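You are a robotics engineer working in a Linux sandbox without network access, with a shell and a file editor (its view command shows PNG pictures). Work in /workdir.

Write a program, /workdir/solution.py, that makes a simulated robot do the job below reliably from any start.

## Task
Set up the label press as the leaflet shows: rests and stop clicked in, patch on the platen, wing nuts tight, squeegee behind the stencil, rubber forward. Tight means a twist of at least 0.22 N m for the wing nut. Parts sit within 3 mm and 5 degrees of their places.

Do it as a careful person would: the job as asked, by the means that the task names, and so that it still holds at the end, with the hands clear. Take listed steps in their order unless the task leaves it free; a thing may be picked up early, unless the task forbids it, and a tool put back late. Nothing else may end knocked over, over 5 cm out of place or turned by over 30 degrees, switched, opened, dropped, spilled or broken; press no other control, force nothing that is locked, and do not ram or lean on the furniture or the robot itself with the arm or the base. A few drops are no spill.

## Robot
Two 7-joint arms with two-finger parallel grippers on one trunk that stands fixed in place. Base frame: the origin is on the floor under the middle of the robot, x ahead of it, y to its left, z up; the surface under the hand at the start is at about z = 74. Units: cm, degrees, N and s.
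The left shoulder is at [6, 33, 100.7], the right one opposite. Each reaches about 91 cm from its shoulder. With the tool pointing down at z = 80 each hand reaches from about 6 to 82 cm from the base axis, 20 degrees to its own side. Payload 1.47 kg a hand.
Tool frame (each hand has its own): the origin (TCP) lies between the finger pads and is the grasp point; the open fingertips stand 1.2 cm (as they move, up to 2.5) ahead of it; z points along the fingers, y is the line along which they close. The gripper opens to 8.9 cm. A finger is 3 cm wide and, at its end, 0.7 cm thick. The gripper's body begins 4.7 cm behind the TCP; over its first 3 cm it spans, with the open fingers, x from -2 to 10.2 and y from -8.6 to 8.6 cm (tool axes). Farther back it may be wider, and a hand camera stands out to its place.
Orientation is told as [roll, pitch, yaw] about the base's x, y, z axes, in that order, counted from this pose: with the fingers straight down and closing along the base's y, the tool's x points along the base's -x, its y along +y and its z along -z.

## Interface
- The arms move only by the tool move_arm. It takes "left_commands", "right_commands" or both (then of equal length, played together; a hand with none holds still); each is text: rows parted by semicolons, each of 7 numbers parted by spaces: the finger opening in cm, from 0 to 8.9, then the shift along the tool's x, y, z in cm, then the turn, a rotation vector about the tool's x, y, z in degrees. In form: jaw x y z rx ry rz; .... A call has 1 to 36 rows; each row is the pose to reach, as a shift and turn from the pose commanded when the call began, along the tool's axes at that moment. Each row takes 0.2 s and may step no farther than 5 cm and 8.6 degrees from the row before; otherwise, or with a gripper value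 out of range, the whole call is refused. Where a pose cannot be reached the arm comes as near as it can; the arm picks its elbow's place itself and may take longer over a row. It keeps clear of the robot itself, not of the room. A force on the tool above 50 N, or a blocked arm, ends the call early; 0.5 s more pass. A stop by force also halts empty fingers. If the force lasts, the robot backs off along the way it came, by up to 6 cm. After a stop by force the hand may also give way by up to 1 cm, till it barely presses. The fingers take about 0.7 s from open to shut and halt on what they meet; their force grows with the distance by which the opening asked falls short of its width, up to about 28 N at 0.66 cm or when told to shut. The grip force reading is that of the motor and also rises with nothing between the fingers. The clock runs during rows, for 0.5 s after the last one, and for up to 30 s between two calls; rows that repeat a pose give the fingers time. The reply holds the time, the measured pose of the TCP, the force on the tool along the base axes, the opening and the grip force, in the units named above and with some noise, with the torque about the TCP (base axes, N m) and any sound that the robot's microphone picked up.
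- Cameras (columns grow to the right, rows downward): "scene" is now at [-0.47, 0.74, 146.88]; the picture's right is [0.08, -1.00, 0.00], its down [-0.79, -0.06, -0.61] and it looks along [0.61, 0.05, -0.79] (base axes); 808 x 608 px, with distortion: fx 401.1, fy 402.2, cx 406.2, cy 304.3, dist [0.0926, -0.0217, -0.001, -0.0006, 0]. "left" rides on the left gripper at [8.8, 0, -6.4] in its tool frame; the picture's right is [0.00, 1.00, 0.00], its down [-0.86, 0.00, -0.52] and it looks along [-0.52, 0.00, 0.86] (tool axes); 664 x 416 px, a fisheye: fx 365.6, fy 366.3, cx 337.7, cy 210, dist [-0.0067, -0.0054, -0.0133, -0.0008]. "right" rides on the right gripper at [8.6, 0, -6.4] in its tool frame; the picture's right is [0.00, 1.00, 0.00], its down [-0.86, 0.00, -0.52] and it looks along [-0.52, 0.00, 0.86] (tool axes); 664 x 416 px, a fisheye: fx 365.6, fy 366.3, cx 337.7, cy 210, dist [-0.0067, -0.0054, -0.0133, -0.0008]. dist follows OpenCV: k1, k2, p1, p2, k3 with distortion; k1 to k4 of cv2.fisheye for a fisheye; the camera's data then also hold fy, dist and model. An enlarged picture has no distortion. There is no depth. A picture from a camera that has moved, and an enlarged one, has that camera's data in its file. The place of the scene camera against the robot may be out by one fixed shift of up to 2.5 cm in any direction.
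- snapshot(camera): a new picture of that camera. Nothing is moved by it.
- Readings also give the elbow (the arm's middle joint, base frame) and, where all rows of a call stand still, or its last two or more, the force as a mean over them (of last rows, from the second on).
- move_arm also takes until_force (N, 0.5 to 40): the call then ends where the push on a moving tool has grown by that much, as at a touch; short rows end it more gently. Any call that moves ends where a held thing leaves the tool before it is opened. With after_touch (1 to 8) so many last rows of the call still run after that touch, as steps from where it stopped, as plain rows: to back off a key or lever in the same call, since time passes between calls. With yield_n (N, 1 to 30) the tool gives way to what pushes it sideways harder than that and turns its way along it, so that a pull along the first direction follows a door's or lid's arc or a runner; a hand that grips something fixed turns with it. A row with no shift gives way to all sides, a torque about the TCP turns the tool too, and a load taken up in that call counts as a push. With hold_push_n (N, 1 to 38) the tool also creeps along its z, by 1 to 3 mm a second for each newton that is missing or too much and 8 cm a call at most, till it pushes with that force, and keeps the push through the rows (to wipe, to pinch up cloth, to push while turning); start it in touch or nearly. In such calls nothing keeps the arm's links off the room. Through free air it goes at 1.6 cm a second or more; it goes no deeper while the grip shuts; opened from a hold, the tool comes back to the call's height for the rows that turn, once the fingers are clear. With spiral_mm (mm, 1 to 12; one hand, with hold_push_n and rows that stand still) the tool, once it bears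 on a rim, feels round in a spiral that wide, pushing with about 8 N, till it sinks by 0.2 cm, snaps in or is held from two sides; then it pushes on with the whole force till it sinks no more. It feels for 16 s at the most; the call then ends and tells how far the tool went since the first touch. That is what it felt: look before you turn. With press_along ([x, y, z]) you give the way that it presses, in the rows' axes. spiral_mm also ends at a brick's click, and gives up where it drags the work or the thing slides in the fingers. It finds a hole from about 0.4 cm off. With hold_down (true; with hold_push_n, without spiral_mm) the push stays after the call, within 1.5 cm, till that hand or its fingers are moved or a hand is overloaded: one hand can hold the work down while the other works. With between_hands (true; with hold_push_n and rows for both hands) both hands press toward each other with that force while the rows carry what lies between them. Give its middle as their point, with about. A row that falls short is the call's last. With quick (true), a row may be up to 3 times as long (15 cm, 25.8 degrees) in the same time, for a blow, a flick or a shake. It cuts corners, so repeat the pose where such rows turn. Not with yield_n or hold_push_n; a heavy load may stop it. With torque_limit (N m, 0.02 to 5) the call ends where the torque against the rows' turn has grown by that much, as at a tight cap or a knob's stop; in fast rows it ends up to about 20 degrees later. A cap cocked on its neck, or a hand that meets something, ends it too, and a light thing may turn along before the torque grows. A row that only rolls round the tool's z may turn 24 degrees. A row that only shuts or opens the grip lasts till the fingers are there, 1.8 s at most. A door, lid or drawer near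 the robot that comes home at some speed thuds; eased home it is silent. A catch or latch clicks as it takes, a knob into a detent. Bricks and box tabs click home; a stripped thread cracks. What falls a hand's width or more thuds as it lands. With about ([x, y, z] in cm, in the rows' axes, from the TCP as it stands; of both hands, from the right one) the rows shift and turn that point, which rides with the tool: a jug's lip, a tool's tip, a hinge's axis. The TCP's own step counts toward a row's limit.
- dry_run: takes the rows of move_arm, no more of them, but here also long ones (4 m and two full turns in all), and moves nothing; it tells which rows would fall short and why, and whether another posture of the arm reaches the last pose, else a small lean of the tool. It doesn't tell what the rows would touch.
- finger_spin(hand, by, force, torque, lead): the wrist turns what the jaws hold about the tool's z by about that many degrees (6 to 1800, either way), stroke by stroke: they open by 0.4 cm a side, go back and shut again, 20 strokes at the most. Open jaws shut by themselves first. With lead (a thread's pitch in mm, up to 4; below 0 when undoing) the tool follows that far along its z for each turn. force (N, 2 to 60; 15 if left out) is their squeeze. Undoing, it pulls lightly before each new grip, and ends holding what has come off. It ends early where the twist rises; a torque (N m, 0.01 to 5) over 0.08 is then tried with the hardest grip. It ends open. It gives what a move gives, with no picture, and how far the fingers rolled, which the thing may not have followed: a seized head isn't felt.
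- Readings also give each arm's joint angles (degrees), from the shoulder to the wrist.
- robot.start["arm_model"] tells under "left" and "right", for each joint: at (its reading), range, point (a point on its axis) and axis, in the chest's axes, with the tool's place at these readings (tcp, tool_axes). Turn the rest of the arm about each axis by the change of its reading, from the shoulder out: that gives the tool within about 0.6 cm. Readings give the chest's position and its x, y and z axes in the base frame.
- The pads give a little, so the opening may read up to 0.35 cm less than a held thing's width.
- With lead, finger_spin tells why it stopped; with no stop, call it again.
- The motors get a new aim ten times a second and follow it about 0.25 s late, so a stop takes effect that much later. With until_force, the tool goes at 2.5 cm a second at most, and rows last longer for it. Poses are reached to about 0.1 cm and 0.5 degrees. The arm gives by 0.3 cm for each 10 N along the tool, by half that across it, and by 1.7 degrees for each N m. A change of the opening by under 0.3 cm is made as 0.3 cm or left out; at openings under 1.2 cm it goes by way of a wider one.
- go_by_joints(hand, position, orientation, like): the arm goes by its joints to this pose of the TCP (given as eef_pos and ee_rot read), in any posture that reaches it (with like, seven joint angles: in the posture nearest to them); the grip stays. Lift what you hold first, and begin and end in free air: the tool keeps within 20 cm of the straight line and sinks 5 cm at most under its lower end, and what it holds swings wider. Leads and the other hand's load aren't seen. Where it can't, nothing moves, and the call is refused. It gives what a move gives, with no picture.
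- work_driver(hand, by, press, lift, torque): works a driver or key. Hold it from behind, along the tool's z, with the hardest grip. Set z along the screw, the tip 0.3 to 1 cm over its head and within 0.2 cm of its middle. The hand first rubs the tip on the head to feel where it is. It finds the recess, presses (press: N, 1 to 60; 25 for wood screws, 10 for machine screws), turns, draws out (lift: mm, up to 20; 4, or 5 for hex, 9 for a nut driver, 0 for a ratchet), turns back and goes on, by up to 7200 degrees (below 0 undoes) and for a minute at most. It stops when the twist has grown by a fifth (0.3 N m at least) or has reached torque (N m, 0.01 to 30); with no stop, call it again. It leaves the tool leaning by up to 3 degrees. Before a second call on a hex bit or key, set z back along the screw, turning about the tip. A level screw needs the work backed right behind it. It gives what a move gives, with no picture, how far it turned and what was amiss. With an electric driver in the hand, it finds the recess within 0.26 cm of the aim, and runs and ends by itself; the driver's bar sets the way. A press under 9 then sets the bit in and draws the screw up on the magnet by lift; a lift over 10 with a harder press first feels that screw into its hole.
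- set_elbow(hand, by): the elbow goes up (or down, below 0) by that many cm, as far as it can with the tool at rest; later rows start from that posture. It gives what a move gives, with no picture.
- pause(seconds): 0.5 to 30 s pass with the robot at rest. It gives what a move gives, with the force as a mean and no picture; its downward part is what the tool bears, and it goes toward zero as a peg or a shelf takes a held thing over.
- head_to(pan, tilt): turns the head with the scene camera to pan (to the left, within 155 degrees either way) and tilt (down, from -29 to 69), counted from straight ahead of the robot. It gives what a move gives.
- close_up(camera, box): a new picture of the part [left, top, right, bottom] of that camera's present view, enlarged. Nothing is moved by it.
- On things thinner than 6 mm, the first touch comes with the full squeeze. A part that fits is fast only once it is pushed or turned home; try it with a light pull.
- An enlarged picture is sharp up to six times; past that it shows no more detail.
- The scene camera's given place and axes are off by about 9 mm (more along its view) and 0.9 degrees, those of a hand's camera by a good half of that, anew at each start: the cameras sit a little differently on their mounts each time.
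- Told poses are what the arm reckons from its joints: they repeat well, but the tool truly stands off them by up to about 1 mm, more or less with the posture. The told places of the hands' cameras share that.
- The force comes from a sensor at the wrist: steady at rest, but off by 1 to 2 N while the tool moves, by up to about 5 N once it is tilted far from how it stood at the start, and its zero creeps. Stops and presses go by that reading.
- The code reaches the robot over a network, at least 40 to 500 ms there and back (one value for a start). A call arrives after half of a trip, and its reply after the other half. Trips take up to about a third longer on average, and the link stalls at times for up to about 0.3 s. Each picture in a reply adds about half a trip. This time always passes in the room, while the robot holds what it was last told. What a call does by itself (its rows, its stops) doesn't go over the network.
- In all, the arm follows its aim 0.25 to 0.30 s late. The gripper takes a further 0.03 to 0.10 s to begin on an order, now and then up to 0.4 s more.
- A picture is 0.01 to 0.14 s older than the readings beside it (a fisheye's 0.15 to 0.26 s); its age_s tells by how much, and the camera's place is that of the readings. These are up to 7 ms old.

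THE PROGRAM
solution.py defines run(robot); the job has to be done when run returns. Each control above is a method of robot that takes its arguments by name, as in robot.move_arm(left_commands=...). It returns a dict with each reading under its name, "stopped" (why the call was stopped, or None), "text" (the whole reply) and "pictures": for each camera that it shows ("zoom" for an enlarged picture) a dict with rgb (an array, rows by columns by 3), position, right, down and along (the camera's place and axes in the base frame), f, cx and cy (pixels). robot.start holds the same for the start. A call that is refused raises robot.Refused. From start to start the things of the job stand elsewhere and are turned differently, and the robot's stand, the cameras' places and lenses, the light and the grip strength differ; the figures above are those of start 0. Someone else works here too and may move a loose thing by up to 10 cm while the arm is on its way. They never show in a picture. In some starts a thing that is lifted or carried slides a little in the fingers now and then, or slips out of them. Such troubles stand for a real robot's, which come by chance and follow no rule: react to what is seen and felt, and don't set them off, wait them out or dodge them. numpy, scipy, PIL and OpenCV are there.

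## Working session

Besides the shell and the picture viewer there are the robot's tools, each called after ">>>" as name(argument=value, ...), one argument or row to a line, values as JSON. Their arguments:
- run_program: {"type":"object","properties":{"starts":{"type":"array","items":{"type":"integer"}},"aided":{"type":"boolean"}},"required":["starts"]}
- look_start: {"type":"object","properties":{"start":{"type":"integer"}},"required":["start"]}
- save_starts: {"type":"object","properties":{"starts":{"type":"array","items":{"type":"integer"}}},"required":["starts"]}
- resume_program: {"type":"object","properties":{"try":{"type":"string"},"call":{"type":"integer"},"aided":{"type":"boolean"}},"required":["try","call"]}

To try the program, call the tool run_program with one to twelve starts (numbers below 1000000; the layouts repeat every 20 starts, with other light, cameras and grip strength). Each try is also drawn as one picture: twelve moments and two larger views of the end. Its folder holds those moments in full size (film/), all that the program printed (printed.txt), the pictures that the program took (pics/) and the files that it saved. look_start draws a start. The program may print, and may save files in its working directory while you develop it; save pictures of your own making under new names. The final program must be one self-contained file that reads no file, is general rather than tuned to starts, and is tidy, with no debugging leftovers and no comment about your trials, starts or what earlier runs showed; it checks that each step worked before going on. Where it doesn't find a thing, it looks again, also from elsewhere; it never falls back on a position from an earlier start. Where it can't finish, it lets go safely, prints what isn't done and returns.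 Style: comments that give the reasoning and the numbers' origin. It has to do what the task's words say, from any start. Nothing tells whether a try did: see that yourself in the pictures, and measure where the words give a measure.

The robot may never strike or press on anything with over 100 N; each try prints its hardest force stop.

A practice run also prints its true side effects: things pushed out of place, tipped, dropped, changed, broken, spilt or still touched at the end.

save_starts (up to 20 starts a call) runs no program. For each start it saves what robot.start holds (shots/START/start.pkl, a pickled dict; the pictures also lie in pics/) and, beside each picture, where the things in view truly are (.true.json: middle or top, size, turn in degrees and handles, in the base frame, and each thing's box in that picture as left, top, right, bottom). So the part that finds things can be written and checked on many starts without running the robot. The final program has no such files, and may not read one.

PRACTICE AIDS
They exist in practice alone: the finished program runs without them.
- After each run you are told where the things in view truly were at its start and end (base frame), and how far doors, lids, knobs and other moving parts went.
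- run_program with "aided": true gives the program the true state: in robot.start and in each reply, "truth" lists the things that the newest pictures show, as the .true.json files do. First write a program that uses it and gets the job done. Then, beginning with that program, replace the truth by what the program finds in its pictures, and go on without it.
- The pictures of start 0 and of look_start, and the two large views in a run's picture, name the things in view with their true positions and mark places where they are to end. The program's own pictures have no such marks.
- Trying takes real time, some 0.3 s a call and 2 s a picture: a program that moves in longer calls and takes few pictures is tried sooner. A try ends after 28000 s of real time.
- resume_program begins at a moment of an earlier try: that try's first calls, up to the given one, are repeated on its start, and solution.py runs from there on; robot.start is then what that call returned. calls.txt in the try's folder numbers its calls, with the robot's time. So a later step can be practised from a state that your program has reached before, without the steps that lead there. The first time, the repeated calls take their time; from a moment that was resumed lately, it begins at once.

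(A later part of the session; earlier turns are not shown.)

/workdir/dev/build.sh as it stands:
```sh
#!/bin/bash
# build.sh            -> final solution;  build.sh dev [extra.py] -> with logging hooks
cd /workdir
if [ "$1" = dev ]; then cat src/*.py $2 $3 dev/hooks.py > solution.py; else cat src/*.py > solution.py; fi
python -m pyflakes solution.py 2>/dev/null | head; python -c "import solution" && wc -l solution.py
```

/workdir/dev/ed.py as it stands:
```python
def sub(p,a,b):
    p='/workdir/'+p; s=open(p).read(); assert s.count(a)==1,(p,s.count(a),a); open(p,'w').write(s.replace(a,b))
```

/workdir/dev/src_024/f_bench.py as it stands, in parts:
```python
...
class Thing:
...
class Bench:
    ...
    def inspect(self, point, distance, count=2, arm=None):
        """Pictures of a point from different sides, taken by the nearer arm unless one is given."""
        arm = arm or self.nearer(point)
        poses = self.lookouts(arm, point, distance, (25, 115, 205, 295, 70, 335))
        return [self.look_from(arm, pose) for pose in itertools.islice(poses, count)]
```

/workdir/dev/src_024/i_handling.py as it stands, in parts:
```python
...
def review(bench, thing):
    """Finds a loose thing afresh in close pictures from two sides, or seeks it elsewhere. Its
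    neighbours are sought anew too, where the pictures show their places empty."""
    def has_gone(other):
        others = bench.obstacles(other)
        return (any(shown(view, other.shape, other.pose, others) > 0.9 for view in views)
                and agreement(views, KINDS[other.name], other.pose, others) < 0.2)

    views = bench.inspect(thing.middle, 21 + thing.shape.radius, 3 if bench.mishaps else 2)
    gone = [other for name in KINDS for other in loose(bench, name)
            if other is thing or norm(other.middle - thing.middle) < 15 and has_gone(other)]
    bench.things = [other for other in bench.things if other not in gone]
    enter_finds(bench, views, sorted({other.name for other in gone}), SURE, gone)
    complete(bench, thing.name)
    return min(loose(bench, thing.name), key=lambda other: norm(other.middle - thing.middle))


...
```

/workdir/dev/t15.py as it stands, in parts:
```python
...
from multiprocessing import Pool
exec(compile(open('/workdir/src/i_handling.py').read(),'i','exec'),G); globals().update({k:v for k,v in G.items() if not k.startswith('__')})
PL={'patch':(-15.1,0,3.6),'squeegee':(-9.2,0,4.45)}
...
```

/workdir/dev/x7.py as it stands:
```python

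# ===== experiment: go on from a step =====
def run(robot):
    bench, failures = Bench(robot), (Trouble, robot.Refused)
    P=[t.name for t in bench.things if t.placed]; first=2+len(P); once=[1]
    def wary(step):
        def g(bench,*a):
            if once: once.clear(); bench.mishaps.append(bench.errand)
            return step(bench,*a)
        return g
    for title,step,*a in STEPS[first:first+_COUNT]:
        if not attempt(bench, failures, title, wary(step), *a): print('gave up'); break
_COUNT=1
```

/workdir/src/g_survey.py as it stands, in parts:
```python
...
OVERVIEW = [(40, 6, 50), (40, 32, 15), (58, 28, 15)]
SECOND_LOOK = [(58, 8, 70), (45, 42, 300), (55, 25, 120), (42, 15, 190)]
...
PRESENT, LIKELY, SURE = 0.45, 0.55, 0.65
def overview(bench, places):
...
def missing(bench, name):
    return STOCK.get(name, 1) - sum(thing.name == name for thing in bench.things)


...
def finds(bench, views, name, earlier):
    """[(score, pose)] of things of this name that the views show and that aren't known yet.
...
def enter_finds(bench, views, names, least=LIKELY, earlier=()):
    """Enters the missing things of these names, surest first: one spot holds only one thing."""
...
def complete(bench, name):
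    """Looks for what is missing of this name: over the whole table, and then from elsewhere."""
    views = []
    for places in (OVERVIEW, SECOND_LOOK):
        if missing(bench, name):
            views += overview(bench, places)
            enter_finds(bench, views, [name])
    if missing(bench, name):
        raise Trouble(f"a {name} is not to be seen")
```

```bash
cd /workdir; cat src/a_geometry.py src/b_shapes.py src/d_finding.py
```

```text
"""Sets up the label press as its leaflet shows.

The leaflet's order: fold the hinge plate down, click in the two red rests and the yellow stop,
put the platen on its pins and the patch between its green ribs, stack spacers, screen and clamp
bar on the two studs, tighten the wing nuts, and lay the squeegee behind the stencil with its
rubber to the front.

Every thing is modelled as a few convex solids. The hand cameras find it by its colours and fit
its edges; the press itself serves to calibrate them. The same solids tell which arm and grasp
have room, and which way is clear. One hand works at a time, and the other waits at its side.
Each step checks its result by opening, height, force, sound or picture. After a mishap the hand
is freed, the part is sought afresh, and the step is done again.

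Lengths are in cm, angles in degrees, forces in N, and poses are 4 x 4 matrices in the base frame.
"""
import collections
import contextlib
import functools
import itertools

import cv2
import numpy as np
from numpy.linalg import inv, norm
from scipy.spatial import ConvexHull
from scipy.spatial.transform import Rotation

# ---------------------------------------------------------------------------------------------
# Poses, and shapes made of convex solids
# ---------------------------------------------------------------------------------------------


def shift(x=0.0, y=0.0, z=0.0):
    pose = np.eye(4)
    pose[:3, 3] = x, y, z
    return pose


def turn(x=0.0, y=0.0, z=0.0):
    """The pose of a rotation vector."""
    pose = np.eye(4)
    pose[:3, :3] = cv2.Rodrigues(np.radians([x, y, z]))[0]
    return pose


def turn_of(pose):
    return Rotation.from_matrix(pose[:3, :3]).as_rotvec(degrees=True)


def carry(pose, points):
    return np.asarray(points, float) @ pose[:3, :3].T + pose[:3, 3]


def nudge(six):
    """The pose of a shift (first three numbers) and a rotation vector (last three)."""
    return shift(*six[:3]) @ turn(*six[3:6])


def six_of(pose):
    return np.r_[pose[:3, 3], turn_of(pose)]


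def wrap(angle, period=360):
    return (angle + period / 2) % period - period / 2


def unit(vectors):
    return vectors / (norm(vectors, axis=-1, keepdims=True) + 1e-12)


def box(xs, ys, zs):
    """The corners of a box; a single number stands for the span from minus it to plus it."""
    spans = [span if np.ndim(span) else (-span, span) for span in (xs, ys, zs)]
    return np.array(list(itertools.product(*spans)), float)


def circle(radius, z, x=0.0, y=0.0, count=28):
    angles = np.arange(count) * 2 * np.pi / count
    return np.c_[x + radius * np.cos(angles), y + radius * np.sin(angles), np.full(count, z)]


def rod(radius, low, high, x=0.0, y=0.0):
    return np.vstack([circle(radius, low, x, y), circle(radius, high, x, y)])


def slab(outline, ys):
    """An outline in x and z, given a thickness along y."""
    return np.array([(x, y, z) for x, z in outline for y in ys], float)


class Shape:
    """Convex solids, plus marks: closed outlines (holes, paint) on faces that look up.

    It keeps each solid's face planes, for sight lines and clearances, and points sampled
    along all edges with their direction and the normals of the two faces that meet there.
    """

    def __init__(self, solids, marks=(), step=0.25):
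        self.solids, self.planes, rows = list(solids), [], []
        for index, solid in enumerate(self.solids):
            hull = ConvexHull(solid)
            self.planes.append(np.unique(hull.equations.round(4), axis=0))
            for face, neighbours in enumerate(hull.neighbors):
                for other in neighbours[neighbours > face]:
                    one, two = hull.equations[[face, other], :3]
                    if one @ two < 0.9999:
                        ends = solid[np.intersect1d(hull.simplices[face], hull.simplices[other])]
                        rows += self._samples(*ends, one, two, one @ two < 0.8, index, step)
        for mark in marks:
            for ends in zip(mark, np.roll(mark, 1, axis=0)):
                rows += self._samples(*ends, (0, 0, 1), (0, 0, 1), True, -1, step)
        table = np.array(rows)
        self.points, self.along = table[:, 0:3], table[:, 3:6]
        self.normals = table[:, 6:9], table[:, 9:12]
        self.sharp, self.owner = table[:, 12] > 0, table[:, 13].astype(int)
        self.corners = np.vstack(self.solids)
        self.probes = np.vstack([self.corners, self.points])
        self.middle = (self.corners.min(0) + self.corners.max(0)) / 2
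        self.radius = norm(self.corners - self.middle, axis=1).max()

    @staticmethod
    def _samples(start, end, one, two, sharp, owner, step):
        count = max(1, round(norm(end - start) / step))
        return [(*start + (end - start) * (k + 0.5) / count, *unit(end - start), *one, *two,
                 sharp, owner) for k in range(count)]

    def hides(self, eye, points, swell):
        """Which sight lines from the eye to the points pass through a solid, grown by swell."""
        hidden = np.zeros(len(points), bool)
        for planes in self.planes:
            height = planes[:, :3] @ eye + planes[:, 3] - swell
            rate = (points - eye) @ planes[:, :3].T + 1e-9
            enter = np.where(rate < 0, -height / rate, 0).max(1)
            leave = np.where(rate > 0, -height / rate, 1).min(1)
            hidden |= np.maximum(enter, 0) < np.minimum(leave, 1)
        return hidden

    def distance(self, points, cap=3.0):
        """A lower bound on how far the nearest of the points lies outside the shape, up to cap."""
        points = points[norm(points - self.middle, axis=1) < self.radius + cap]
        for solid, planes in zip(self.solids, self.planes if len(points) else []):
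            near = points[((points > solid.min(0) - cap) & (points < solid.max(0) + cap)).all(1)]
            if len(near):
                cap = min(cap, (near @ planes[:, :3].T + planes[:, 3]).max(1).min())
        return cap


def room_between(shape, pose, other, other_pose, cap):
    """The distance between two shapes, up to cap, from each one's edges to the other's faces."""
    relative = inv(other_pose) @ pose
    if norm(carry(relative, shape.middle) - other.middle) > shape.radius + other.radius + cap:
        return cap
    cap = other.distance(carry(relative, shape.probes), cap)
    return shape.distance(carry(inv(relative), other.probes), cap)


def about_middle(shape, pose, six):
    """The pose after a shift and a turn about the shape's middle, in the axes it is given in."""
    middle = shift(*carry(pose, shape.middle))
    return middle @ nudge(six) @ inv(middle) @ pose


def lowest(shape, pose):
    return carry(pose, shape.corners)[:, 2].min()


# ---------------------------------------------------------------------------------------------
# What things look like. All sizes were measured with the hand cameras, to about 0.3 mm.
# The press's frame lies on the table under the hinge, with x away from the robot.
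# ---------------------------------------------------------------------------------------------

BOARD_TOP = 1.8
HINGE_HEIGHT = 3.3
PLATE_TOP = 3.5
STUD_TOP = 8.5
STUDS = [(-4.0, -5.5), (-4.0, 5.5)]
PINS = [(-15.1, -6.2), (-15.1, 6.2)]
RED_SOCKETS = [(-20.8, 7.0), (-20.8, -7.0)]
YELLOW_SOCKET = (-9.6, -11.0)

PRESS = Shape(
    [box((-23.6, 2.4), 13, (0, BOARD_TOP)), box((-5.5, -2.5), 10, (BOARD_TOP, 3.0)),
     box(1.2, (8.8, 10), (BOARD_TOP, 4.3)), box(1.2, (-10, -8.8), (BOARD_TOP, 4.3))]
    + [rod(0.39, BOARD_TOP, 3.1, *pin) for pin in PINS],
    [circle(radius, BOARD_TOP, *socket) for socket in RED_SOCKETS + [YELLOW_SOCKET]
     for radius in (1.05, 0.44)], step=0.5)
PLATE = Shape([box((-5.6, 0), 8.5, (3.1, PLATE_TOP))]
              + [rod(0.38, PLATE_TOP, STUD_TOP, *stud) for stud in STUDS], step=0.3)


def hinged(angle):
    """The hinge plate's pose in the press's frame when it is raised by this angle."""
    return shift(z=HINGE_HEIGHT) @ turn(y=angle) @ shift(z=-HINGE_HEIGHT)


# The leaflet's frame lies under the middle of its lower edge; it leans back, along x.
LEAFLET = Shape([slab([(0, 0), (0.3, 0), (19.3, 26.3), (19.1, 26.5)], (-21, 21))], step=1.0)

# The loose parts stand on their z = 0 and have their long side along y, as on the press.
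WING = np.array([(0.75, 1.2), (0.85, 0.28), (1.52, 0.42), (2.08, 1.22), (2.03, 2.05),
                 (1.8, 2.3), (1.3, 2.3)])
SHAPES = {
    "rest": Shape([rod(0.9, 1.2, 3.7), rod(0.39, 0, 1.2)], step=0.12),
    "stop": Shape([np.vstack([rod(0.8, 1.2, 4.9), circle(0.55, 5.2)]), rod(0.39, 0, 1.2)],
                  step=0.15),
    "platen": Shape([box(2.8, 7.5, (0, 1.8)), box(2.8, (4.45, 4.93), (1.8, 2.15)),
                     box(2.8, (-4.93, -4.45), (1.8, 2.15))],
                    [circle(0.46, 1.8, 0, y) for y in (-6.2, 6.2)], step=0.3),
    "patch": Shape([box(2.6, 4.25, (0, 0.5))]),
    "spacer": Shape([rod(1.2, 0, 0.8)], [circle(0.45, 0.8)], step=0.1),
    "screen": Shape([box((-7.2, 6.2), 7.8, (0, 0.15)), box((6.2, 9.4), 10, (0, 1.8)),
                     box((-9.4, -7.2), 10, (0, 1.8)), box((-7.2, 6.2), (7.8, 10), (0, 1.8)),
                     box((-7.2, 6.2), (-10, -7.8), (0, 1.8))],
                    [circle(0.5, 1.8, 7.95, y) for y in (-5.5, 5.5)], step=0.5),
    "bar": Shape([box(1.2, 8, (0, 1.0))], [circle(0.48, 1.0, 0, y) for y in (-5.5, 5.5)], step=0.3),
    "nut": Shape([rod(0.9, 0, 1.2)]
                 + [carry(turn(z=angle), slab(WING, (-0.22, 0.22))) for angle in (90, -90)],
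                 [circle(0.43, 1.2)], step=0.12),
    "squeegee": Shape([box((-2.1, -0.9), 4.9, (0.55, 1.1)), box((-0.9, 2.1), 5, (0, 1.6))]),
    "holder": Shape([box(2, 7.5, (0, 2.0))], step=0.4),
    "patch rest": Shape([box(3.5, 3, (0, 0.4)), box(1.6, 2.6, (0.4, 1.6))], step=0.4),
}


def fingertip(gap):
    """How far the fingertips stand ahead of the TCP: they swing on links 5.5 cm long."""
    return np.sqrt(5.5 ** 2 - (gap / 2 - 0.9) ** 2) - 3.0


def finger_solids(gap):
    """The two pads (rubber on steel), each with the thicker rib on its back."""
    tip, inner = fingertip(gap), gap / 2

    def outline(half):
        corner = ((half, 4.2), (half, 0.3), (half - 0.1, 0.1), (half - 0.3, 0))
        return [(x * side, tip - z) for x, z in corner for side in (-1, 1)]

    return [solid for side in (-1, 1) for solid in (
        np.vstack([slab(outline(1.42), side * np.array([inner + 0.06])),
                   slab(outline(1.62), side * np.array([inner + 0.12, inner + 0.71]))]),
        box(0.9, (side * inner, side * (inner + 1.4)), (tip - 4.2, tip - 1.0)))]


def hand_solids(gap):
    """Fingers, their links, the gripper's body, the camera, and the wrist behind them."""
    tip, inner = fingertip(gap), gap / 2
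    links = [np.vstack([box(1.5, (side * inner, side * (inner + 2.0)), (tip - 5.3, tip - 3.9)),
                        box(0.8, (side * 3, side * min(inner + 5.2, 8.8)), (-9, tip - 7.0))])
             for side in (-1, 1)]
    body = np.vstack([box(2.3, 5, (-6, -4.7)), box(3.8, 4.6, (-16, -15))])
    camera = np.vstack([box((7.4, 11), 1.5, (-10.5, -6.4)), box((3, 4), 1, (-14, -12))])
    return finger_solids(gap) + links + [body, camera, box((-5.8, -3), 2, (-12.2, -8.4)),
                                         carry(shift(z=-27), rod(4.6, 0, 11))[::4]]


# ---------------------------------------------------------------------------------------------
# Finding things by their colours
# ---------------------------------------------------------------------------------------------

# Red against green and green against blue, counted from the table's own colour, which takes the
# colour cast of light and camera out. Two tints also have a range of brightness, counted likewise.
TINTS = {
    "red": (0.75, 0.0), "orange": (0.40, 0.55), "yellow": (0.06, 0.80), "green": (-0.85, 0.22),
    "violet": (-0.07, -0.67), "grey": (-0.18, -0.18), "black": (-0.18, -0.18),
    "paper": (-0.14, -0.16), "pine": (0.05, 0.24), "brown": (0.18, 0.13), "board": (0.01, 0.13),
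}
BRIGHTNESS = {"paper": (0.15, 9), "black": (-9, -0.05)}

UPRIGHT = np.eye(4)


class Kind:
    """A sort of thing: its shape, its solids' tints (the first is the one to look for), and the
    ways it can rest on a level surface, each with the turn after which it looks the same."""

    def __init__(self, shape, tints, restings):
        self.shape, self.tints, self.restings = shape, tints, restings


def on_its_side(radius, middle, roll=0):
    return shift(z=radius) @ turn(y=90) @ turn(z=roll) @ shift(z=-middle)


def head_down(height, tilt=179):
    """Just short of 180 degrees, its x still points down, as on its side."""
    return shift(z=height) @ turn(y=tilt)


IN_HOLDER = shift(z=0.8)
ON_PATCH_REST = shift(z=1.6)

# Each face of a thing's hull that lies under its centre of mass is a resting: a part that has
# slipped may land on any. On its side a nut rolls till a wing touches, or tips onto both wings.
KINDS = {
    "rest": Kind(SHAPES["rest"], ["red", "grey"],
                 [(IN_HOLDER, 0), (head_down(3.7), 0), (on_its_side(0.9, 2.4), 360)]),
    "stop": Kind(SHAPES["stop"], ["yellow", "grey"],
                 [(IN_HOLDER, 0), (on_its_side(0.8, 3.2), 360)]),
    "platen": Kind(SHAPES["platen"], ["grey", "green", "green"],
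                   [(UPRIGHT, 180), (on_its_side(2.8, 0.9), 360)]),
    "patch": Kind(SHAPES["patch"], ["black"], [(ON_PATCH_REST, 180), (UPRIGHT, 180)]),
    "spacer": Kind(SHAPES["spacer"], ["orange"], [(UPRIGHT, 0), (on_its_side(1.2, 0.4), 180)]),
    "screen": Kind(SHAPES["screen"], ["violet"] + 4 * ["pine"], [(UPRIGHT, 360)]),
    "bar": Kind(SHAPES["bar"], ["grey"], [(UPRIGHT, 180), (on_its_side(1.2, 0.5), 180)]),
    "nut": Kind(SHAPES["nut"], 3 * ["yellow"],
                [(UPRIGHT, 180), (head_down(2.3), 180), (head_down(1.4, 122), 360)]
                + [(on_its_side(0.9, 1.15, roll), 360) for roll in (-19, 19, 0)]),
    "squeegee": Kind(SHAPES["squeegee"], ["green", "brown"],
                     [(UPRIGHT, 360), (on_its_side(2.1, 0.8), 180)]),
    "holder": Kind(SHAPES["holder"], ["pine"], [(UPRIGHT, 180)]),
}

# Of the press only the flat parts count here, so that its image keeps its form as it slides.
SOCKETS = Shape([rod(1.05, BOARD_TOP, 1.9, *socket) for socket in RED_SOCKETS + [YELLOW_SOCKET]])
FITTINGS = Shape(PRESS.solids[1:4], step=2)
PRESS_KIND = Kind(Shape(PRESS.solids[:2] + SOCKETS.solids, step=2),
                  ["board", "grey", "red", "red", "yellow"], [(UPRIGHT, 360)])


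def likeness(view, tint):
    """For each pixel, from -1 to 1, whether it has this tint; 0 where the view is masked."""
    if tint not in view.maps:
        tones = np.float32(view.tones) - view.arm.table_tones
        colour, (least, most) = np.float32(TINTS[tint]), BRIGHTNESS.get(tint, (-9, 9))
        part = tones[..., 1:] @ colour / (colour @ colour)
        astray = np.abs(tones[..., 1:] @ (unit(colour)[::-1] * np.float32([1, -1])))
        allowed = 0.05 + 0.2 * norm(colour) * np.clip(part, 0.7, 1.5)
        alike = np.float32(np.clip(np.minimum.reduce([
            5 * (part - 0.5), 5 * (2.1 - part), 4 * (1 - astray / allowed),
            10 * (tones[..., 0] - least), 10 * (most - tones[..., 0])]), -1, 1))
        if tint == "paper":  # without specks, and with the leaflet's drawings filled in
            alike = cv2.morphologyEx(alike, cv2.MORPH_OPEN, np.ones((5, 5)))
            alike = cv2.morphologyEx(alike, cv2.MORPH_CLOSE, np.ones((41, 41)))
        view.maps[tint] = np.int8(100 * view.mask * alike)
    return view.maps[tint] * np.float32(0.01)


class Chart:
    """A square of the picture, redrawn on a level plane, in which to slide a thing's image."""

    def __init__(self, view, kind, pose, span):
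        self.kind, self.eye = kind, view.camera[:3, 3]
        self.centre = carry(pose, kind.shape.solids[0].mean(0))
        self.cell = kind.shape.radius / 24
        self.half, self.span = 36, int(span / self.cell)
        steps = np.arange(-self.half - self.span, self.half + self.span + 1) * self.cell
        pixels = view.pixels(self.centre + np.stack(np.meshgrid(steps, steps, [0.0]), -1)[:, :, 0])
        self.maps = {tint: sample(likeness(view, tint), pixels) for tint in kind.tints}

    def weights(self, pose):
        """An image of weights for each tint: half of them ask for the right tints inside the
        thing's image, half for the absence of its main tint around it."""
        labels = np.zeros((2 * self.half + 1,) * 2, np.uint8)
        solids = [carry(pose, solid) for solid in self.kind.shape.solids]
        names = list(self.maps)
        for index in np.argsort([solid[:, 2].max() for solid in solids]):
            rays = solids[index] - self.eye
            flat = self.eye + rays * (self.centre[2] - self.eye[2]) / np.minimum(rays[:, 2:], -1)
            fill(labels, (flat - self.centre)[:, :2] / self.cell + self.half,
                 names.index(self.kind.tints[index]) + 1)
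        around = (cv2.dilate(labels, np.ones((7, 7))) > 0) & (labels == 0)
        inside = [labels == index + 1 for index in range(len(self.maps))]
        roots = np.sqrt([part.sum() + 1e-6 for part in inside])
        weights = [part / root / roots.sum() for part, root in zip(inside, roots)]
        weights[0] -= around / max(around.sum(), 1)
        return np.float32(weights) / 2

    def slide(self, pose):
        """The best agreement, from -1 to 1, and the shifted pose that has it."""
        total = sum(cv2.matchTemplate(tinted, weights, cv2.TM_CCORR)
                    for tinted, weights in zip(self.maps.values(), self.weights(pose)))
        _, score, _, place = cv2.minMaxLoc(total)
        return score, shift(*(np.array(place) - self.span) * self.cell) @ pose


def shown(view, shape, pose, others):
    """The share of a thing that a picture holds; 0 if it is far off or much of it is hidden."""
    points = carry(pose, shape.points[::len(shape.points) // 40])
    share = view.clear(points, []).mean() if norm(view.camera[:3, 3] - pose[:3, 3]) < 65 else 0
    return share if share > 0.4 and view.clear(points, others, -0.1).mean() > 0.6 * share else 0


def agreement(views, kind, pose, others):
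    """How well a thing at this pose explains the colours, over all pictures that show it."""
    shares = [shown(view, kind.shape, pose, others) for view in views]
    return sum(Chart(view, kind, pose, kind.shape.radius / 12).slide(pose)[0]
               for view, share in zip(views, shares) if share) / max(sum(shares), 0.8)


def score_of(views, kind, pose, others, share):
    """Up to 1: how sure a find is, by its colours and by the share of its edges that were found."""
    return 0.7 * agreement(views, kind, pose, others) + 0.3 * share


def guesses(view, kind, pixel, level, span):
    """Poses in which a thing on this level would best match the colours near a pixel. Colour
    alone may not tell its front from its back, so the best of each facing is given."""
    for resting, period in kind.restings:
        middle = carry(resting, kind.shape.solids[0].mean(0))
        place = shift(*view.ground(pixel, level + middle[2])[0, :2], level)
        centred = shift(*-middle[:2]) @ resting
        chart = Chart(view, kind, place @ centred, span)
        fits = sorted((chart.slide(place @ turn(z=yaw) @ centred)
                       for yaw in range(0, period or 1, 15 if kind.shape.radius < 4 else 6)),
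                      key=lambda fit: -fit[0])
        turned = [fit for fit in fits if (fit[1][:3, :3] * fits[0][1][:3, :3]).sum() < 0]
        yield from (pose for score, pose in fits[:1] + turned[:1]
                    if score > max(0.3, fits[0][0] - 0.15))


def blobs(view, kind, level):
    """The middles of the patches of the kind's main tint that are of a plausible size."""
    tinted = cv2.morphologyEx(np.uint8(likeness(view, kind.tints[0]) > 0), cv2.MORPH_OPEN,
                              np.ones((3, 3)))
    _, _, stats, middles = cv2.connectedComponentsWithStats(tinted)
    size = np.sort(np.ptp(kind.shape.solids[0], axis=0))
    depths = carry(inv(view.camera), view.ground(middles, level + 1))[:, 2]
    areas = stats[:, cv2.CC_STAT_AREA] * (depths / view.focal) ** 2 / (size[1] * size[2])
    return middles[1:][((areas > 0.2) & (areas < 8) & (depths < 60))[1:]]


def settle(views, shape, pose, others, reach, free=(1, 1, 0, 0, 0, 5)):
    """Fits a pose to the edges, about the shape's middle and within the spread that free gives
    (shifts, then turns): (pose, share of its edges found)."""
    free = np.array(free, float)

    def moved(step):
        return about_middle(shape, pose, step @ np.eye(6)[free > 0])

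    sights = [(view, shape, lambda step, back=inv(view.camera): back @ moved(step), others)
              for view in views]
    step, share = align(sights, free[free > 0], reach)
    return moved(step), share


def fit_level(views, kind, pose, others):
    return settle(views, kind.shape, pose, others, 0.06 + kind.shape.radius / 30)


def fit_aslant(views, kind, pose, others):
    """Fits a thing that may lean on others: in shrinking steps by its colours, then by edges."""
    shape, best = kind.shape, agreement(views, kind, pose, others)
    for angle in (12, 6, 3):
        steps = np.diag([shape.radius * np.radians(angle)] * 3 + [angle] * 3)
        for _ in range(8):
            poses = [about_middle(shape, pose, step) for step in (*steps, *-steps)]
            scores = [agreement(views, kind, pose, others) for pose in poses]
            if max(scores) <= best:
                break
            best, pose = max(scores), poses[np.argmax(scores)]
    return settle(views, shape, pose, others, 0.1 + shape.radius / 20, (1, 1, 1, 10, 10, 10))


def rank(views, kind, poses, others, count, fit=fit_level):
    """Of guessed poses, the best few fitted to the edges: [(score up to 1, pose)], best first."""
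    distinct, results = [], []
    for score, pose in sorted(((agreement(views, kind, pose, others), pose) for pose in poses),
                              key=lambda fit: -fit[0]):
        corners = carry(pose, kind.shape.corners)
        if score > 0.35 and all(np.abs(corners - other).max() > 0.4 + kind.shape.radius / 8
                                for other in distinct):
            distinct.append(corners)
            pose, share = fit(views, kind, pose, others)
            results.append((score_of(views, kind, pose, others, share), pose))
            if len(results) == count:
                break
    return sorted(results, key=lambda result: -result[0])


def find_leaflet(views, press):
    """The leaflet's pose behind the press: the place where there is paper just inside its lower
    and side edges, and none just outside."""
    def on_sheet(across, up):
        return 0.585 * up, across, 0.811 * up

    pairs = np.array([(on_sheet(y, 1.5), (-1.5, y, 0)) for y in range(-18, 19, 4)]
                     + [(on_sheet(19.5 * side, up), on_sheet(22.5 * side, up))
                        for side in (-1, 1) for up in range(2, 20, 3)])
    poses = np.array([press @ shift(x, y) @ turn(z=yaw) for x, y, yaw in itertools.product(
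        np.arange(0, 26, 1.5), np.arange(-27, 28, 1.5), range(-36, 37, 4))])
    points = np.array([carry(pose, pairs.reshape(-1, 3)) for pose in poses])
    scores = 0
    for view in views:
        paper = sample(likeness(view, "paper"), view.pixels(points))
        inside, outside = paper[:, 0::2], paper[:, 1::2]
        scores = scores + ((inside - outside) * np.abs(inside * outside)).sum(1)
    return settle(views, LEAFLET, poses[np.argmax(scores)], [], 0.8)[0]
```

```bash
cd /workdir; cp -r src dev/src_025; python - <<'E'
import sys; sys.path.insert(0,'dev')
from ed import sub
sub('src/i_handling.py','''    enter_finds(bench, views, sorted({other.name for other in gone}), SURE, gone)
''','''    least = LIKELY if bench.mishaps else SURE  # it may have fallen onto something of its colour
    enter_finds(bench, views, sorted({other.name for other in gone}), least, gone)
''')
sub('src/g_survey.py','''    """Looks for what is missing of this name: over the whole table, and then from elsewhere."""
    views = []
    for places in (OVERVIEW, SECOND_LOOK):
        if missing(bench, name):
            views += overview(bench, places)
            enter_finds(bench, views, [name])
    if missing(bench, name):
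''','''    """Looks for what is missing of this name: over the whole table, then from elsewhere, and at
    last from close by at whatever is most like it."""
    views = []
    for places in (OVERVIEW, SECOND_LOOK):
        if missing(bench, name):
            views += overview(bench, places)
            enter_finds(bench, views, [name])
    doubtful = finds(bench, views, name, []) if missing(bench, name) else []
    for score, pose in sorted(doubtful, key=lambda find: -find[0])[:2]:
        if score > PRESENT and missing(bench, name):
            thing = Thing(name, pose)
            close = bench.inspect(thing.middle, 21 + thing.shape.radius, 3)
            enter_finds(bench, close, [name], LIKELY, [thing])
    if missing(bench, name):
''')
E
grep -n "TROUBLE\|finds\|picture" runs/024_start602/log.txt | sed -n 95,135p | cut -c1-200; python dev/mkres.py 024_start602 284
```

```text
430:  #457 picture l
434:  #462 picture l
438:  #467 picture l
439: finds rest [(0.5, -19.0, -7.5, 2.6, 'up'), (0.49, -19.0, -7.5, 3.7, 'side'), (0.47, -19.1, -7.5, 2.3, 'up'), (0.46, -19.0, -7.5, 3.5, 'side')] vs truth [ 0.11 -0.04 -0.88] tilt 180
440:TROUBLE a rest is not to be seen 
444:  #472 picture l
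447:  #476 picture l
450:  #480 picture l
458:  #488 picture r
462:  #493 picture r
465:  #497 picture r
471:  #504 picture l
475:  #509 picture l
478:  #513 picture l
479: finds rest [(0.53, -19.1, -7.5, 3.7, 'side'), (0.52, -19.1, -7.5, 2.6, 'up'), (0.49, -19.1, -7.5, 2.4, 'up'), (0.49, -19.1, -7.5, 3.5, 'side')] vs truth [ 0.08 -0.05  0.15] tilt 180
485:  #520 picture r
491:  #527 picture r
495:  #532 picture r
499:  #537 picture r
506:  #545 picture l
512:  #552 picture l
516:  #557 picture l
520:  #562 picture l
521: finds rest [(0.5, -19.0, -7.5, 3.7, 'side'), (0.5, -19.0, -7.5, 2.6, 'up'), (0.48, -19.1, -7.5, 2.4, 'up'), (0.47, -19.0, -7.5, 3.5, 'side')] vs truth [ 0.12 -0.04  0.15] tilt 180
522:TROUBLE a rest is not to be seen 
526:  #567 picture l
529:  #571 picture l
533:  #576 picture l
541:  #584 picture r
545:  #589 picture r
548:  #593 picture r
554:  #600 picture l
558:  #605 picture l
561:  #609 picture l
562: finds rest [(0.53, -19.0, -7.5, 3.7, 'side'), (0.52, -19.0, -7.5, 2.6, 'up'), (0.49, -19.0, -7.5, 3.5, 'side'), (0.49, -18.8, -7.5, 2.4, 'up')] vs truth [ 0.08 -0.04  0.15] tilt 180
568:  #616 picture r
574:  #623 picture r
578:  #628 picture r
582:  #633 picture r
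589:  #641 picture l
595:  #648 picture l
284 [('patch', False), ('patch rest', False), ('screen', False), ('spacer', False), ('spacer', False), ('platen', False), ('bar', False), ('nut', False), ('squeegee', False), ('nut', False), ('holder', False), ('stop', False), ('rest', True), ('rest', False)]
```

```bash
cd /workdir; grep -n "TROUBLE\|finds rest\|picture\|PICK\|DROP\|drop" runs/024_start602/log.txt | sed -n 28,70p | cut -c1-200; sed -n 255,283p runs/024_start602/calls.txt | tr '\n' ';'
```

```text
144:  #143 picture l
147:  #147 picture l
151:  #152 picture l
152: finds rest [(0.63, -21.8, 4.8, 2.7, 'side'), (0.6, -21.8, 4.8, 2.6, 'side'), (0.54, -21.6, 6.0, 2.7, 'side'), (0.51, -21.6, 6.0, 2.6, 'side')] vs truth [ 0.05 -0.03  0.1 ] tilt 90
160:  #161 picture r
164:  #166 picture r
167:  #170 picture r
173:  #177 picture l
177:  #182 picture l
180:  #186 picture l
181: finds rest [(0.6, -21.8, 4.8, 2.7, 'side'), (0.57, -21.7, 5.3, 2.6, 'up'), (0.56, -21.8, 4.8, 2.7, 'side'), (0.56, -21.8, 4.8, 2.7, 'side')] vs truth [ 0.06 -0.04  0.1 ] tilt 90
182:PICK rest left cost 0 width 1.8 [-21.76   4.82   2.7 ]
185:  #190 picture l
194:  #199 picture l
201:  #206 picture l
210:  #213 picture l
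232:  #234 picture r
235:  #238 picture r
236: finds rest [(0.85, 5.0, -24.8, 2.6, 'up')] vs truth [0.09 0.09 0.12] tilt 0
237:PICK rest right cost 0 width 1.8 [  5.05 -24.77   2.62]
241:  #243 picture r
247:  #249 picture r
255:DROP rest 8 11 [-20.81  -7.05   6.4 ]
256:TROUBLE forced drop 
266:  #266 picture l
269:  #270 picture l
273:  #275 picture l
278:  #280 picture l
281:  #284 picture l
284:  #288 picture l
285: finds rest [(0.62, -19.1, -7.5, 2.6, 'up'), (0.6, -19.1, -7.5, 2.4, 'up'), (0.59, -19.1, -7.5, 3.7, 'side'), (0.56, -19.1, -7.5, 3.5, 'side')] vs truth [ 0.04 -0.09 -0.88] tilt 180
293:  #297 picture r
297:  #302 picture r
300:  #306 picture r
306:  #313 picture l
310:  #318 picture l
313:  #322 picture l
314: finds rest [(0.53, -19.1, -7.5, 2.6, 'up'), (0.52, -19.0, -7.5, 3.7, 'side'), (0.5, -19.1, -7.5, 2.4, 'up'), (0.49, -19.1, -7.5, 3.6, 'side')] vs truth [ 0.08 -0.03 -0.88] tilt 180
320:  #329 picture r
326:  #336 picture r
330:  #341 picture r
334:  #346 picture r
341:  #354 picture l
255 470.4 s move_arm;256 471.6 s move_arm;257 473.6 s move_arm;258 475.3 s move_arm;259 479.7 s move_arm;260 481.2 s go_by_joints;261 482.1 s move_arm;262 485.5 s move_arm;263 487.0 s go_by_joints;264 487.8 s move_arm;265 488.9 s pause;266 489.0 s close_up;267 492.8 s move_arm;268 493.6 s move_arm;269 494.8 s pause;270 494.9 s close_up;271 498.8 s move_arm;272 499.9 s go_by_joints;273 500.8 s move_arm;274 501.9 s pause;275 502.0 s close_up;276 506.9 s move_arm;277 509.5 s move_arm;278 510.4 s move_arm;279 511.5 s pause;280 511.6 s close_up;281 515.4 s move_arm;282 516.2 s move_arm;283 517.3 s pause;
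```

```bash
cd /workdir; dev/build.sh dev dev/x7.py dev/state.py
```

```text
2110 solution.py
```

>>> resume_program(
  try="024_start602",
  call=283,
  aided=true,
)

```text
start 602: the program ran to its end; ended at 697 s after 92 calls; force stops 0; side effects: none; picture: runs/025_start602/film.png
truly, at the start (base frame, cm): white platen middle [32.8, 36.1, 75.1], turned -97.0 degrees; black patch middle [47.2, -31.2, 75.8], turned -69.0 degrees; orange spacer middle [25.3, 20.9, 74.4], turned -82.0 degrees; orange spacer middle [28.6, -22.2, 74.4], turned 22.0 degrees; violet label screen middle [49.9, 42.0, 74.9], turned 177.0 degrees; clamp bar middle [23.7, 46.4, 74.5], turned -92.0 degrees; label squeegee middle [33.2, -11.3, 74.8], turned -81.0 degrees; red screen rest middle [60.2, -9.8, 76.6], turned -97.0 degrees; red screen rest middle [59.6, -14.8, 76.6], turned -97.0 degrees; yellow side stop middle [59.0, -19.8, 77.4], turned -97.0 degrees; wing nut middle [45.3, -7.3, 75.1], turned -90.0 degrees; wing nut middle [51.0, -10.3, 74.9], turned -49.0 degrees; blue hinge plate middle [54.1, 10.0, 79.3], turned to 70.0 degrees (shut 0.0, open 70.0); patch rest middle [47.2, -31.2, 74.8], turned -69.0 degrees; stop holder middle [59.6, -14.8, 75.0], turned -97.0 degrees; press leaflet middle [76.3, 16.7, 87.3], turned -87.0 degrees
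truly, at the end (base frame, cm): white platen middle [32.8, 36.1, 75.1], turned -97.0 degrees; black patch middle [47.2, -31.2, 75.8], turned -69.0 degrees; orange spacer middle [25.3, 20.9, 74.4], turned -82.0 degrees; orange spacer middle [28.6, -22.2, 74.4], turned 22.0 degrees; violet label screen middle [49.9, 42.0, 74.9], turned 177.0 degrees; clamp bar middle [23.7, 46.4, 74.5], turned -92.0 degrees; label squeegee middle [33.2, -11.3, 74.8], turned -81.0 degrees; red screen rest middle [33.8, 17.0, 76.4], turned 41.0 degrees; red screen rest middle [33.8, 3.0, 76.4], turned -56.0 degrees; yellow side stop middle [59.0, -19.8, 77.4], turned -97.0 degrees; wing nut middle [45.3, -7.3, 75.1], turned -90.0 degrees; wing nut middle [51.0, -10.3, 74.9], turned -49.0 degrees; blue hinge plate middle [52.5, 10.0, 77.5], turned to -0.0 degrees (shut 0.0, open 70.0); stop holder middle [59.6, -14.8, 75.0], turned -97.0 degrees; patch rest middle [47.2, -31.2, 74.8], turned -69.0 degrees; press leaflet middle [76.3, 16.7, 87.3], turned -87.0 degrees
truly, parts that move: blue hinge plate turns from 0 (shut) to 70 (open) degrees: 70 at the start, -0 to 70 on the way, -0 at the end
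```

```bash
cd /workdir; cat src/c_vision.py src/e_arm.py; dev/build.sh; awk 'length($0)>100' src/*.py; cat runs/025_start602/printed.txt
```

```text
# ---------------------------------------------------------------------------------------------
# Seeing: pictures, and fitting shapes to their edges
# ---------------------------------------------------------------------------------------------

@functools.lru_cache(maxsize=None)
def hand_shape(gap, whole=True):
    """The whole hand, or only what its own camera can see of it."""
    return Shape(hand_solids(gap)[:None if whole else 7], step=0.8)


def pad_outline(gap):
    """The pads, with only those edges that stand free against the room: their last 2.8 cm."""
    pads = Shape([pad - (0, 0, 0.1) for pad in finger_solids(gap)[::2]], step=0.15)
    pads.sharp[:] = False
    pads.normals[0][pads.points[:, 2] < fingertip(gap) - 2.8] = 0
    pads.normals[1][pads.points[:, 2] < fingertip(gap) - 2.8] = 0
    return pads


FINE = 4096  # many pictures are held at once, so their slopes are kept as integers of this unit


class View:
    """An enlarged picture of a hand camera (a plain pinhole), with the hand's state."""

    def __init__(self, picture, arm):
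        self.arm, self.hand, self.gap = arm, arm.pose.copy(), round(arm.gap, 1)
        self.rgb, self.focal = picture["rgb"], picture["f"]
        self.centre = np.array([picture["cx"], picture["cy"]])
        self.told = shift(*picture["position"])
        axes = np.c_[picture["right"], picture["down"], picture["along"]]
        self.told[:3, :3] = Rotation.from_matrix(axes).as_matrix()
        # In logarithms, shade changes only the first channel, the brightness; the other two
        # are red against green and green against blue.
        red, green, blue = cv2.split(np.log(cv2.GaussianBlur(np.float32(self.rgb), (0, 0), 1) + 6))
        tones = cv2.merge([(red + green + blue) / 3, red - green, green - blue])
        self.tones = np.float16(tones)
        self.slopes = [np.int16(cv2.Sobel(tones * np.float32([1, 2, 2]), -1, *axis, scale=FINE / 8))
                       for axis in ((1, 0), (0, 1))]
        self.cover([])

    def cover(self, things, lids=()):
        """Masks, for the search by colour, the hand, and these things where no lid is over them."""
        self.maps, self.mask = {}, np.ones(self.rgb.shape[:2], np.uint8)
        hand = [(hand_shape(self.gap, False), self.hand)]
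        for value, group in ((0, things), (1, lids), (0, hand)):
            for shape, pose in group:
                for solid in shape.solids:
                    fill(self.mask, self.pixels(carry(pose, solid)), value)
        self.mask = cv2.erode(self.mask, np.ones((5, 5)))

    @property
    def camera(self):
        return self.told @ self.arm.mount

    def project(self, local):
        """The pixels of points given in the camera's frame."""
        return self.centre + self.focal * local[..., :2] / np.maximum(local[..., 2:], 0.1)

    def pixels(self, points):
        return self.project(carry(inv(self.camera), points))

    def ground(self, pixels, height):
        """Where the sight lines of these pixels meet the level plane at this height."""
        camera, pixels = self.camera, np.atleast_2d(pixels)
        rays = np.c_[(pixels - self.centre) / self.focal, np.ones(len(pixels))] @ camera[:3, :3].T
        return camera[:3, 3] + rays * (height - camera[2, 3]) / np.minimum(rays[:, 2:], -1e-3)

    def holds(self, pixels, margin=4):
        return ((pixels > margin) & (pixels < np.array(self.rgb.shape[1::-1]) - margin)).all(-1)

    def clear(self, points, others, swell=0.1):
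        """Which points lie in the picture, hidden neither by the hand nor by the other things."""
        clear, eye = self.holds(self.pixels(points)), self.camera[:3, 3]
        for shape, pose in [(hand_shape(self.gap, False), self.hand), *others]:
            back = inv(pose)
            clear[clear] = ~shape.hides(carry(back, eye), carry(back, points[clear]), swell)
        return clear

    def edges(self, shape, pose, others):
        """The shape's edge samples that show: its outline, and its sharp edges that face us."""
        eye = carry(inv(pose), self.camera[:3, 3])
        sight = unit(eye - shape.points)
        one, two = [(sight * normal).sum(1) > 0 for normal in shape.normals]
        shows = (one != two) | (one & shape.sharp)
        shows[shows] = ~shape.hides(eye, shape.points[shows], -0.02)
        if others is not None:
            shows[shows] = self.clear(carry(pose, shape.points[shows]), others)
        return shows

    def contrast(self, pixels, normals):
        """How sharply the colour changes along the normals, less its change across them."""
        across, down = [sample(slope, pixels) / FINE for slope in self.slopes]
        x, y = normals[..., :1], normals[..., 1:]
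        return np.maximum(norm(across * x + down * y, axis=-1)
                          - 0.7 * norm(down * x - across * y, axis=-1), 0)


def sample(image, pixels):
    """The image's values between its pixels; 0 outside it."""
    return cv2.remap(image, np.float32(pixels), None, cv2.INTER_LINEAR)


def fill(canvas, corners, value):
    """Paints the hull of these corners, to an eighth of a pixel."""
    hull = cv2.convexHull(np.int32(np.clip(corners, -4e3, 4e3) * 8))
    cv2.fillConvexPoly(canvas, hull, value, shift=3)


def edge_normals(view, shape, shows, local):
    """The pixels of the chosen edge samples, and the normals of the edges in the picture."""
    points = shape.points[shows]
    pixels = view.project(carry(local, points))
    along = unit(view.project(carry(local, points + 0.01 * shape.along[shows])) - pixels)
    return pixels, along[:, ::-1] * (1, -1)


def align(sights, spread, reach):
    """Finds the unknowns that lay shapes best on the edges in pictures.

    A sight is (view, shape, placing, others): placing(unknowns) gives the shape's pose in the
    camera's frame, others may hide it. The unknowns start at zero, within their spread. Every
    edge near a sample pulls at it, the nearer the more; the range of that pull shrinks from
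    reach (cm) to 0.2 mm. Returns the unknowns and the share of samples that found an edge.
    """
    spread = np.asarray(spread, float)
    unknowns, share = np.zeros(len(spread)), 0.0
    for width in np.geomspace(reach, 0.02, 2 + int(np.log2(reach / 0.02))):
        rows = [edge_rows(*sight, unknowns, spread, width) for sight in sights]
        rows = [row for row in rows if row]
        if not rows:
            break
        slopes, offsets, weights, widths = [np.concatenate(column) for column in zip(*rows)]
        step = np.zeros(len(spread))
        for _ in range(6):
            pull = weights * np.exp(-0.5 * ((offsets - (slopes @ step)[:, None]) / widths) ** 2)
            pull /= pull.sum(1, keepdims=True) + 0.1
            share = pull.sum(1).mean()
            pull /= widths ** 2
            step = np.linalg.solve(slopes.T * pull.sum(1) @ slopes + np.diag(spread ** -2.0),
                                   slopes.T @ (pull * offsets).sum(1) - unknowns / spread ** 2)
        unknowns += step
    return unknowns, share


def edge_rows(view, shape, placing, others, unknowns, spread, width):
    """For each sample: how the unknowns move it along its normal, and the edges found there."""
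    local = placing(unknowns)
    shows = view.edges(shape, view.camera @ local, others)
    if shows.sum() < 5:
        return None
    points = shape.points[shows]
    pixels, normals = edge_normals(view, shape, shows, local)
    slopes = np.stack([((view.project(carry(placing(unknowns + 1e-3 * delta), points)) - pixels)
                        * normals).sum(1) / 1e-3 for delta in np.eye(len(spread))], axis=1)
    widths = np.maximum(width * view.focal / carry(local, points)[:, 2:], 0.8)
    steps = np.linspace(-1, 1, 41) * np.maximum(3 * widths, 6)
    profile = view.contrast(pixels[:, None] + steps[..., None] * normals[:, None], normals[:, None])
    before, here, after = profile[:, :-2], profile[:, 1:-1], profile[:, 2:]
    peaks = (here > before) & (here >= after)
    vertex = 0.5 * (before - after) / np.minimum(before - 2 * here + after, -1e-6)
    offsets = steps[:, 1:-1] + peaks * vertex * (steps[:, 1:2] - steps[:, :1])
    # Wood grain stays under a contrast of about 0.03 a pixel; real edges lie well over it.
    return slopes, offsets, peaks * here ** 2 / (here ** 2 + 0.05 ** 2), widths


# ---------------------------------------------------------------------------------------------
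# An arm
# ---------------------------------------------------------------------------------------------

OPEN = 8.9
DOWN = turn(y=180)  # the tool with its fingers straight down and its camera toward the robot
EYE, GAZE = np.array([8.6, 0, -6.4]), np.array([-0.518, 0, 0.855])  # the camera, in tool axes


class Trouble(Exception):
    """A step went otherwise than planned; the text says what was seen or felt."""


def rows_needed(start, goal, stride=4.0):
    """The way's length in rows, kept well within a row's limits of 5 cm and 8.6 degrees."""
    step = inv(start) @ goal
    return max(norm(step[:3, 3]) / stride, norm(turn_of(step)) / 6.5)


def slant_of(tool):
    """The angle of the fingers from straight down."""
    return np.degrees(np.arccos(np.clip(-tool[2, 2], -1, 1)))


def between(start, goal, stride=4.0):
    """Poses along the straight way to the goal."""
    way, spin = goal[:3, 3] - start[:3, 3], turn_of(inv(start) @ goal)
    parts = np.linspace(0, 1, int(rows_needed(start, goal, stride)) + 2)[1:]
    return [shift(*way * part) @ start @ turn(*spin * part) for part in parts]


class Arm:
    def __init__(self, robot, side):
        self.robot, self.side, self.sign = robot, side, 1 if side == "right" else -1
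        self.model = {key: np.array(value) for key, value in robot.start["arm_model"][side].items()}
        self.chest = shift(*robot.start["chest position"])
        self.shoulder = carry(self.chest, self.model["point"][0])
        self.limits = (self.model["range"] + (4, -4)).T
        self.mount = np.eye(4)  # how the camera truly sits against its told pose
        self.press = self.table_tones = None  # the press's pose and the table's colour, to this arm
        self.jaw = OPEN  # the opening asked
        self.load = self.grip = self.width = None  # what it holds, its pose in the tool, the gap
        self.seen = None  # the load's pose in the tool as the camera made it out
        self.sounds = ""  # what the microphone has picked up during this arm's calls
        self.read(robot.start)
        self.aim = self.pose  # the pose last commanded

    def read(self, reply):
        self.reply = reply
        spin = Rotation.from_euler("xyz", reply[self.side + "_ee_rot"], degrees=True)
        self.pose = nudge([*reply[self.side + "_eef_pos"], *spin.as_rotvec(degrees=True)]) @ DOWN
        self.joints = np.array(reply[self.side + "_joint angles"])
        self.gap = reply[self.side + "_finger_gap"]
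        self.force = np.array(reply[self.side + "_contact_force"])
        self.torque = np.array(reply[self.side + "_wrist_torque"])

    def call(self, control, **arguments):
        """Runs a control of the robot; returns why it stopped early, or None."""
        self.read(getattr(self.robot, control)(**arguments))
        self.sounds += str(self.reply.get("heard", ""))
        if control != "pause":
            self.aim = self.pose
        return self.reply["stopped"]

    def rows(self, steps, **options):
        """Runs rows, each a shift and a rotation vector in the tool's axes.

        Rows count from the pose last commanded, so that is kept track of: the joints stick, and
        counting from the measured pose would double their lag of 0.5 mm. Where the two poses lie
        far apart, the robot has changed its aim or fallen short, and the measured one is taken.
        """
        aim = self.aim @ nudge(steps[-1])
        text = "; ".join(" ".join(f"{value:.4f}" for value in (self.jaw, *step)) for step in steps)
        stopped = self.call("move_arm", **{self.side + "_commands": text}, **options)
        if not stopped and "hold_push_n" not in options and rows_needed(aim, self.pose, 0.25) < 1:
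            self.aim = aim
        return stopped

    def play(self, poses, **options):
        """Moves through poses; twenty rows keep a call's turn well under 180 degrees."""
        for first in range(0, len(poses), 20):
            steps = [six_of(inv(self.aim) @ pose) for pose in poses[first:first + 20]]
            stopped = self.rows(steps, **options)
            if stopped:
                return stopped
        return None

    def move(self, goal, stride=4.0, **options):
        return self.play(between(self.aim, goal, stride), **options)

    def home_in(self, goal):
        """Goes to a near pose, and makes up for the joints' lag, by halves so as not to swing."""
        self.move(goal, 1.0)
        for _ in range(3):
            if rows_needed(self.pose, goal, 0.08) < 1:
                break
            self.aim = self.aim @ nudge(six_of(inv(self.aim) @ self.pose) / 2)
            self.play([goal])

    def set_jaw(self, opening):
        self.jaw = min(opening, OPEN)
        return self.rows([np.zeros(6)] * 2)

    def look(self, half=220):
        """A picture of the middle of the camera's field, 2 * half of its pixels wide."""
        self.call("pause", seconds=0.5)  # a picture is up to 0.26 s older than its readings
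        column, row = 338, 210  # the middle of the camera's 664 x 416 pixels
        frame = [column - half, max(row - half, 0), column + half, min(row + half, 416)]
        return View(self.robot.close_up(camera=self.side, box=frame)["pictures"]["zoom"], self)

    def chain(self, joints):
        """The tool's pose at these joint angles, and each joint's point and axis."""
        pose, points, axes = self.chest, [], []
        angles = joints - self.model["at"]
        for axis, point, angle in zip(self.model["axis"], self.model["point"], angles):
            points.append(carry(pose, point))
            axes.append(pose[:3, :3] @ axis)
            hinge = turn(*axis * angle)
            hinge[:3, 3] = point - hinge[:3, :3] @ point
            pose = pose @ hinge
        tool = shift(*self.model["tcp"])
        tool[:3, :3] = self.model["tool_axes"].T
        return pose @ tool, np.array(points), np.array(axes)

    def azimuth(self, point):
        return np.degrees(np.arctan2(point[1] - self.shoulder[1], point[0] - self.shoulder[0]))

    def posture(self, goal, seed=None):
        """Joint angles that reach the pose, or None. Damped least squares, by default from the
        plain posture with the elbow up in the upright plane through the wrist."""
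        if seed is None:
            azimuth, axes = self.azimuth(carry(goal, (0, 0, -20))), goal @ DOWN
            yaw = np.degrees(np.arctan2(axes[1, 0] - axes[0, 1], axes[0, 0] + axes[1, 1]))
            seed = (self.sign * azimuth, 5, 0, 105, 0, 75, wrap(self.sign * (azimuth - yaw) - 180))
        joints, (least, most) = np.array(seed, float), self.limits
        for _ in range(40):
            joints = np.clip(joints, least, most)
            pose, points, axes = self.chain(joints)
            miss = np.r_[goal[:3, 3] - pose[:3, 3], 20 * np.radians(turn_of(goal @ inv(pose)))]
            if norm(miss) < 0.02:
                return joints
            slopes = np.vstack([np.cross(axes, pose[:3, 3] - points).T, 20 * axes.T])
            for _ in range(2):  # the second time without the joints that are at their limits
                step = np.degrees(slopes.T @ np.linalg.solve(slopes @ slopes.T + np.eye(6), miss))
                slopes[:, np.where(step < 0, joints <= least, joints >= most)] = 0
            joints = joints + step * 20 / max(20, *np.abs(step))
        return None

    def sweep(self, start, goal):
        """The tool's poses as all joints turn evenly from one pose to the other, or None. Unlike
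        the straight way, it never winds the wrist past its limit."""
        first, last = self.posture(start, self.joints), self.posture(goal)
        if first is None or last is None:
            return None
        poses = [self.chain(joints)[0] for joints in np.linspace(first, last, 9)]
        count = int(8 * max(map(rows_needed, poses, poses[1:]))) + 2
        return [self.chain(joints)[0] for joints in np.linspace(first, last, count)]

    def resume_posture(self):
        """Rows let the elbow drift, which costs reach and wrist range; this brings it back."""
        joints = self.posture(self.pose)
        if joints is not None and np.abs(joints - self.joints).max() > 12:
            angles = Rotation.from_matrix((self.pose @ DOWN)[:3, :3]).as_euler("xyz", True)
            with contextlib.suppress(self.robot.Refused):
                self.call("go_by_joints", hand=self.side, position=self.pose[:3, 3].tolist(),
                          orientation=angles.tolist(), like=joints.tolist())

    def upright(self, point, twist):
        """The tool pointing down at a point, with the camera turned by twist from the shoulder's
        side; the wrist allows twists from about 15 to 345."""
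        return shift(*point) @ turn(z=self.azimuth(point) - self.sign * twist) @ DOWN

    def aimed(self, point, distance, twist, pitch):
        """The tool's pose from which the camera looks at a point; pitch steepens its gaze."""
        return self.upright(point, twist) @ turn(y=pitch) @ shift(*-(EYE + distance * GAZE))
2004 solution.py
```

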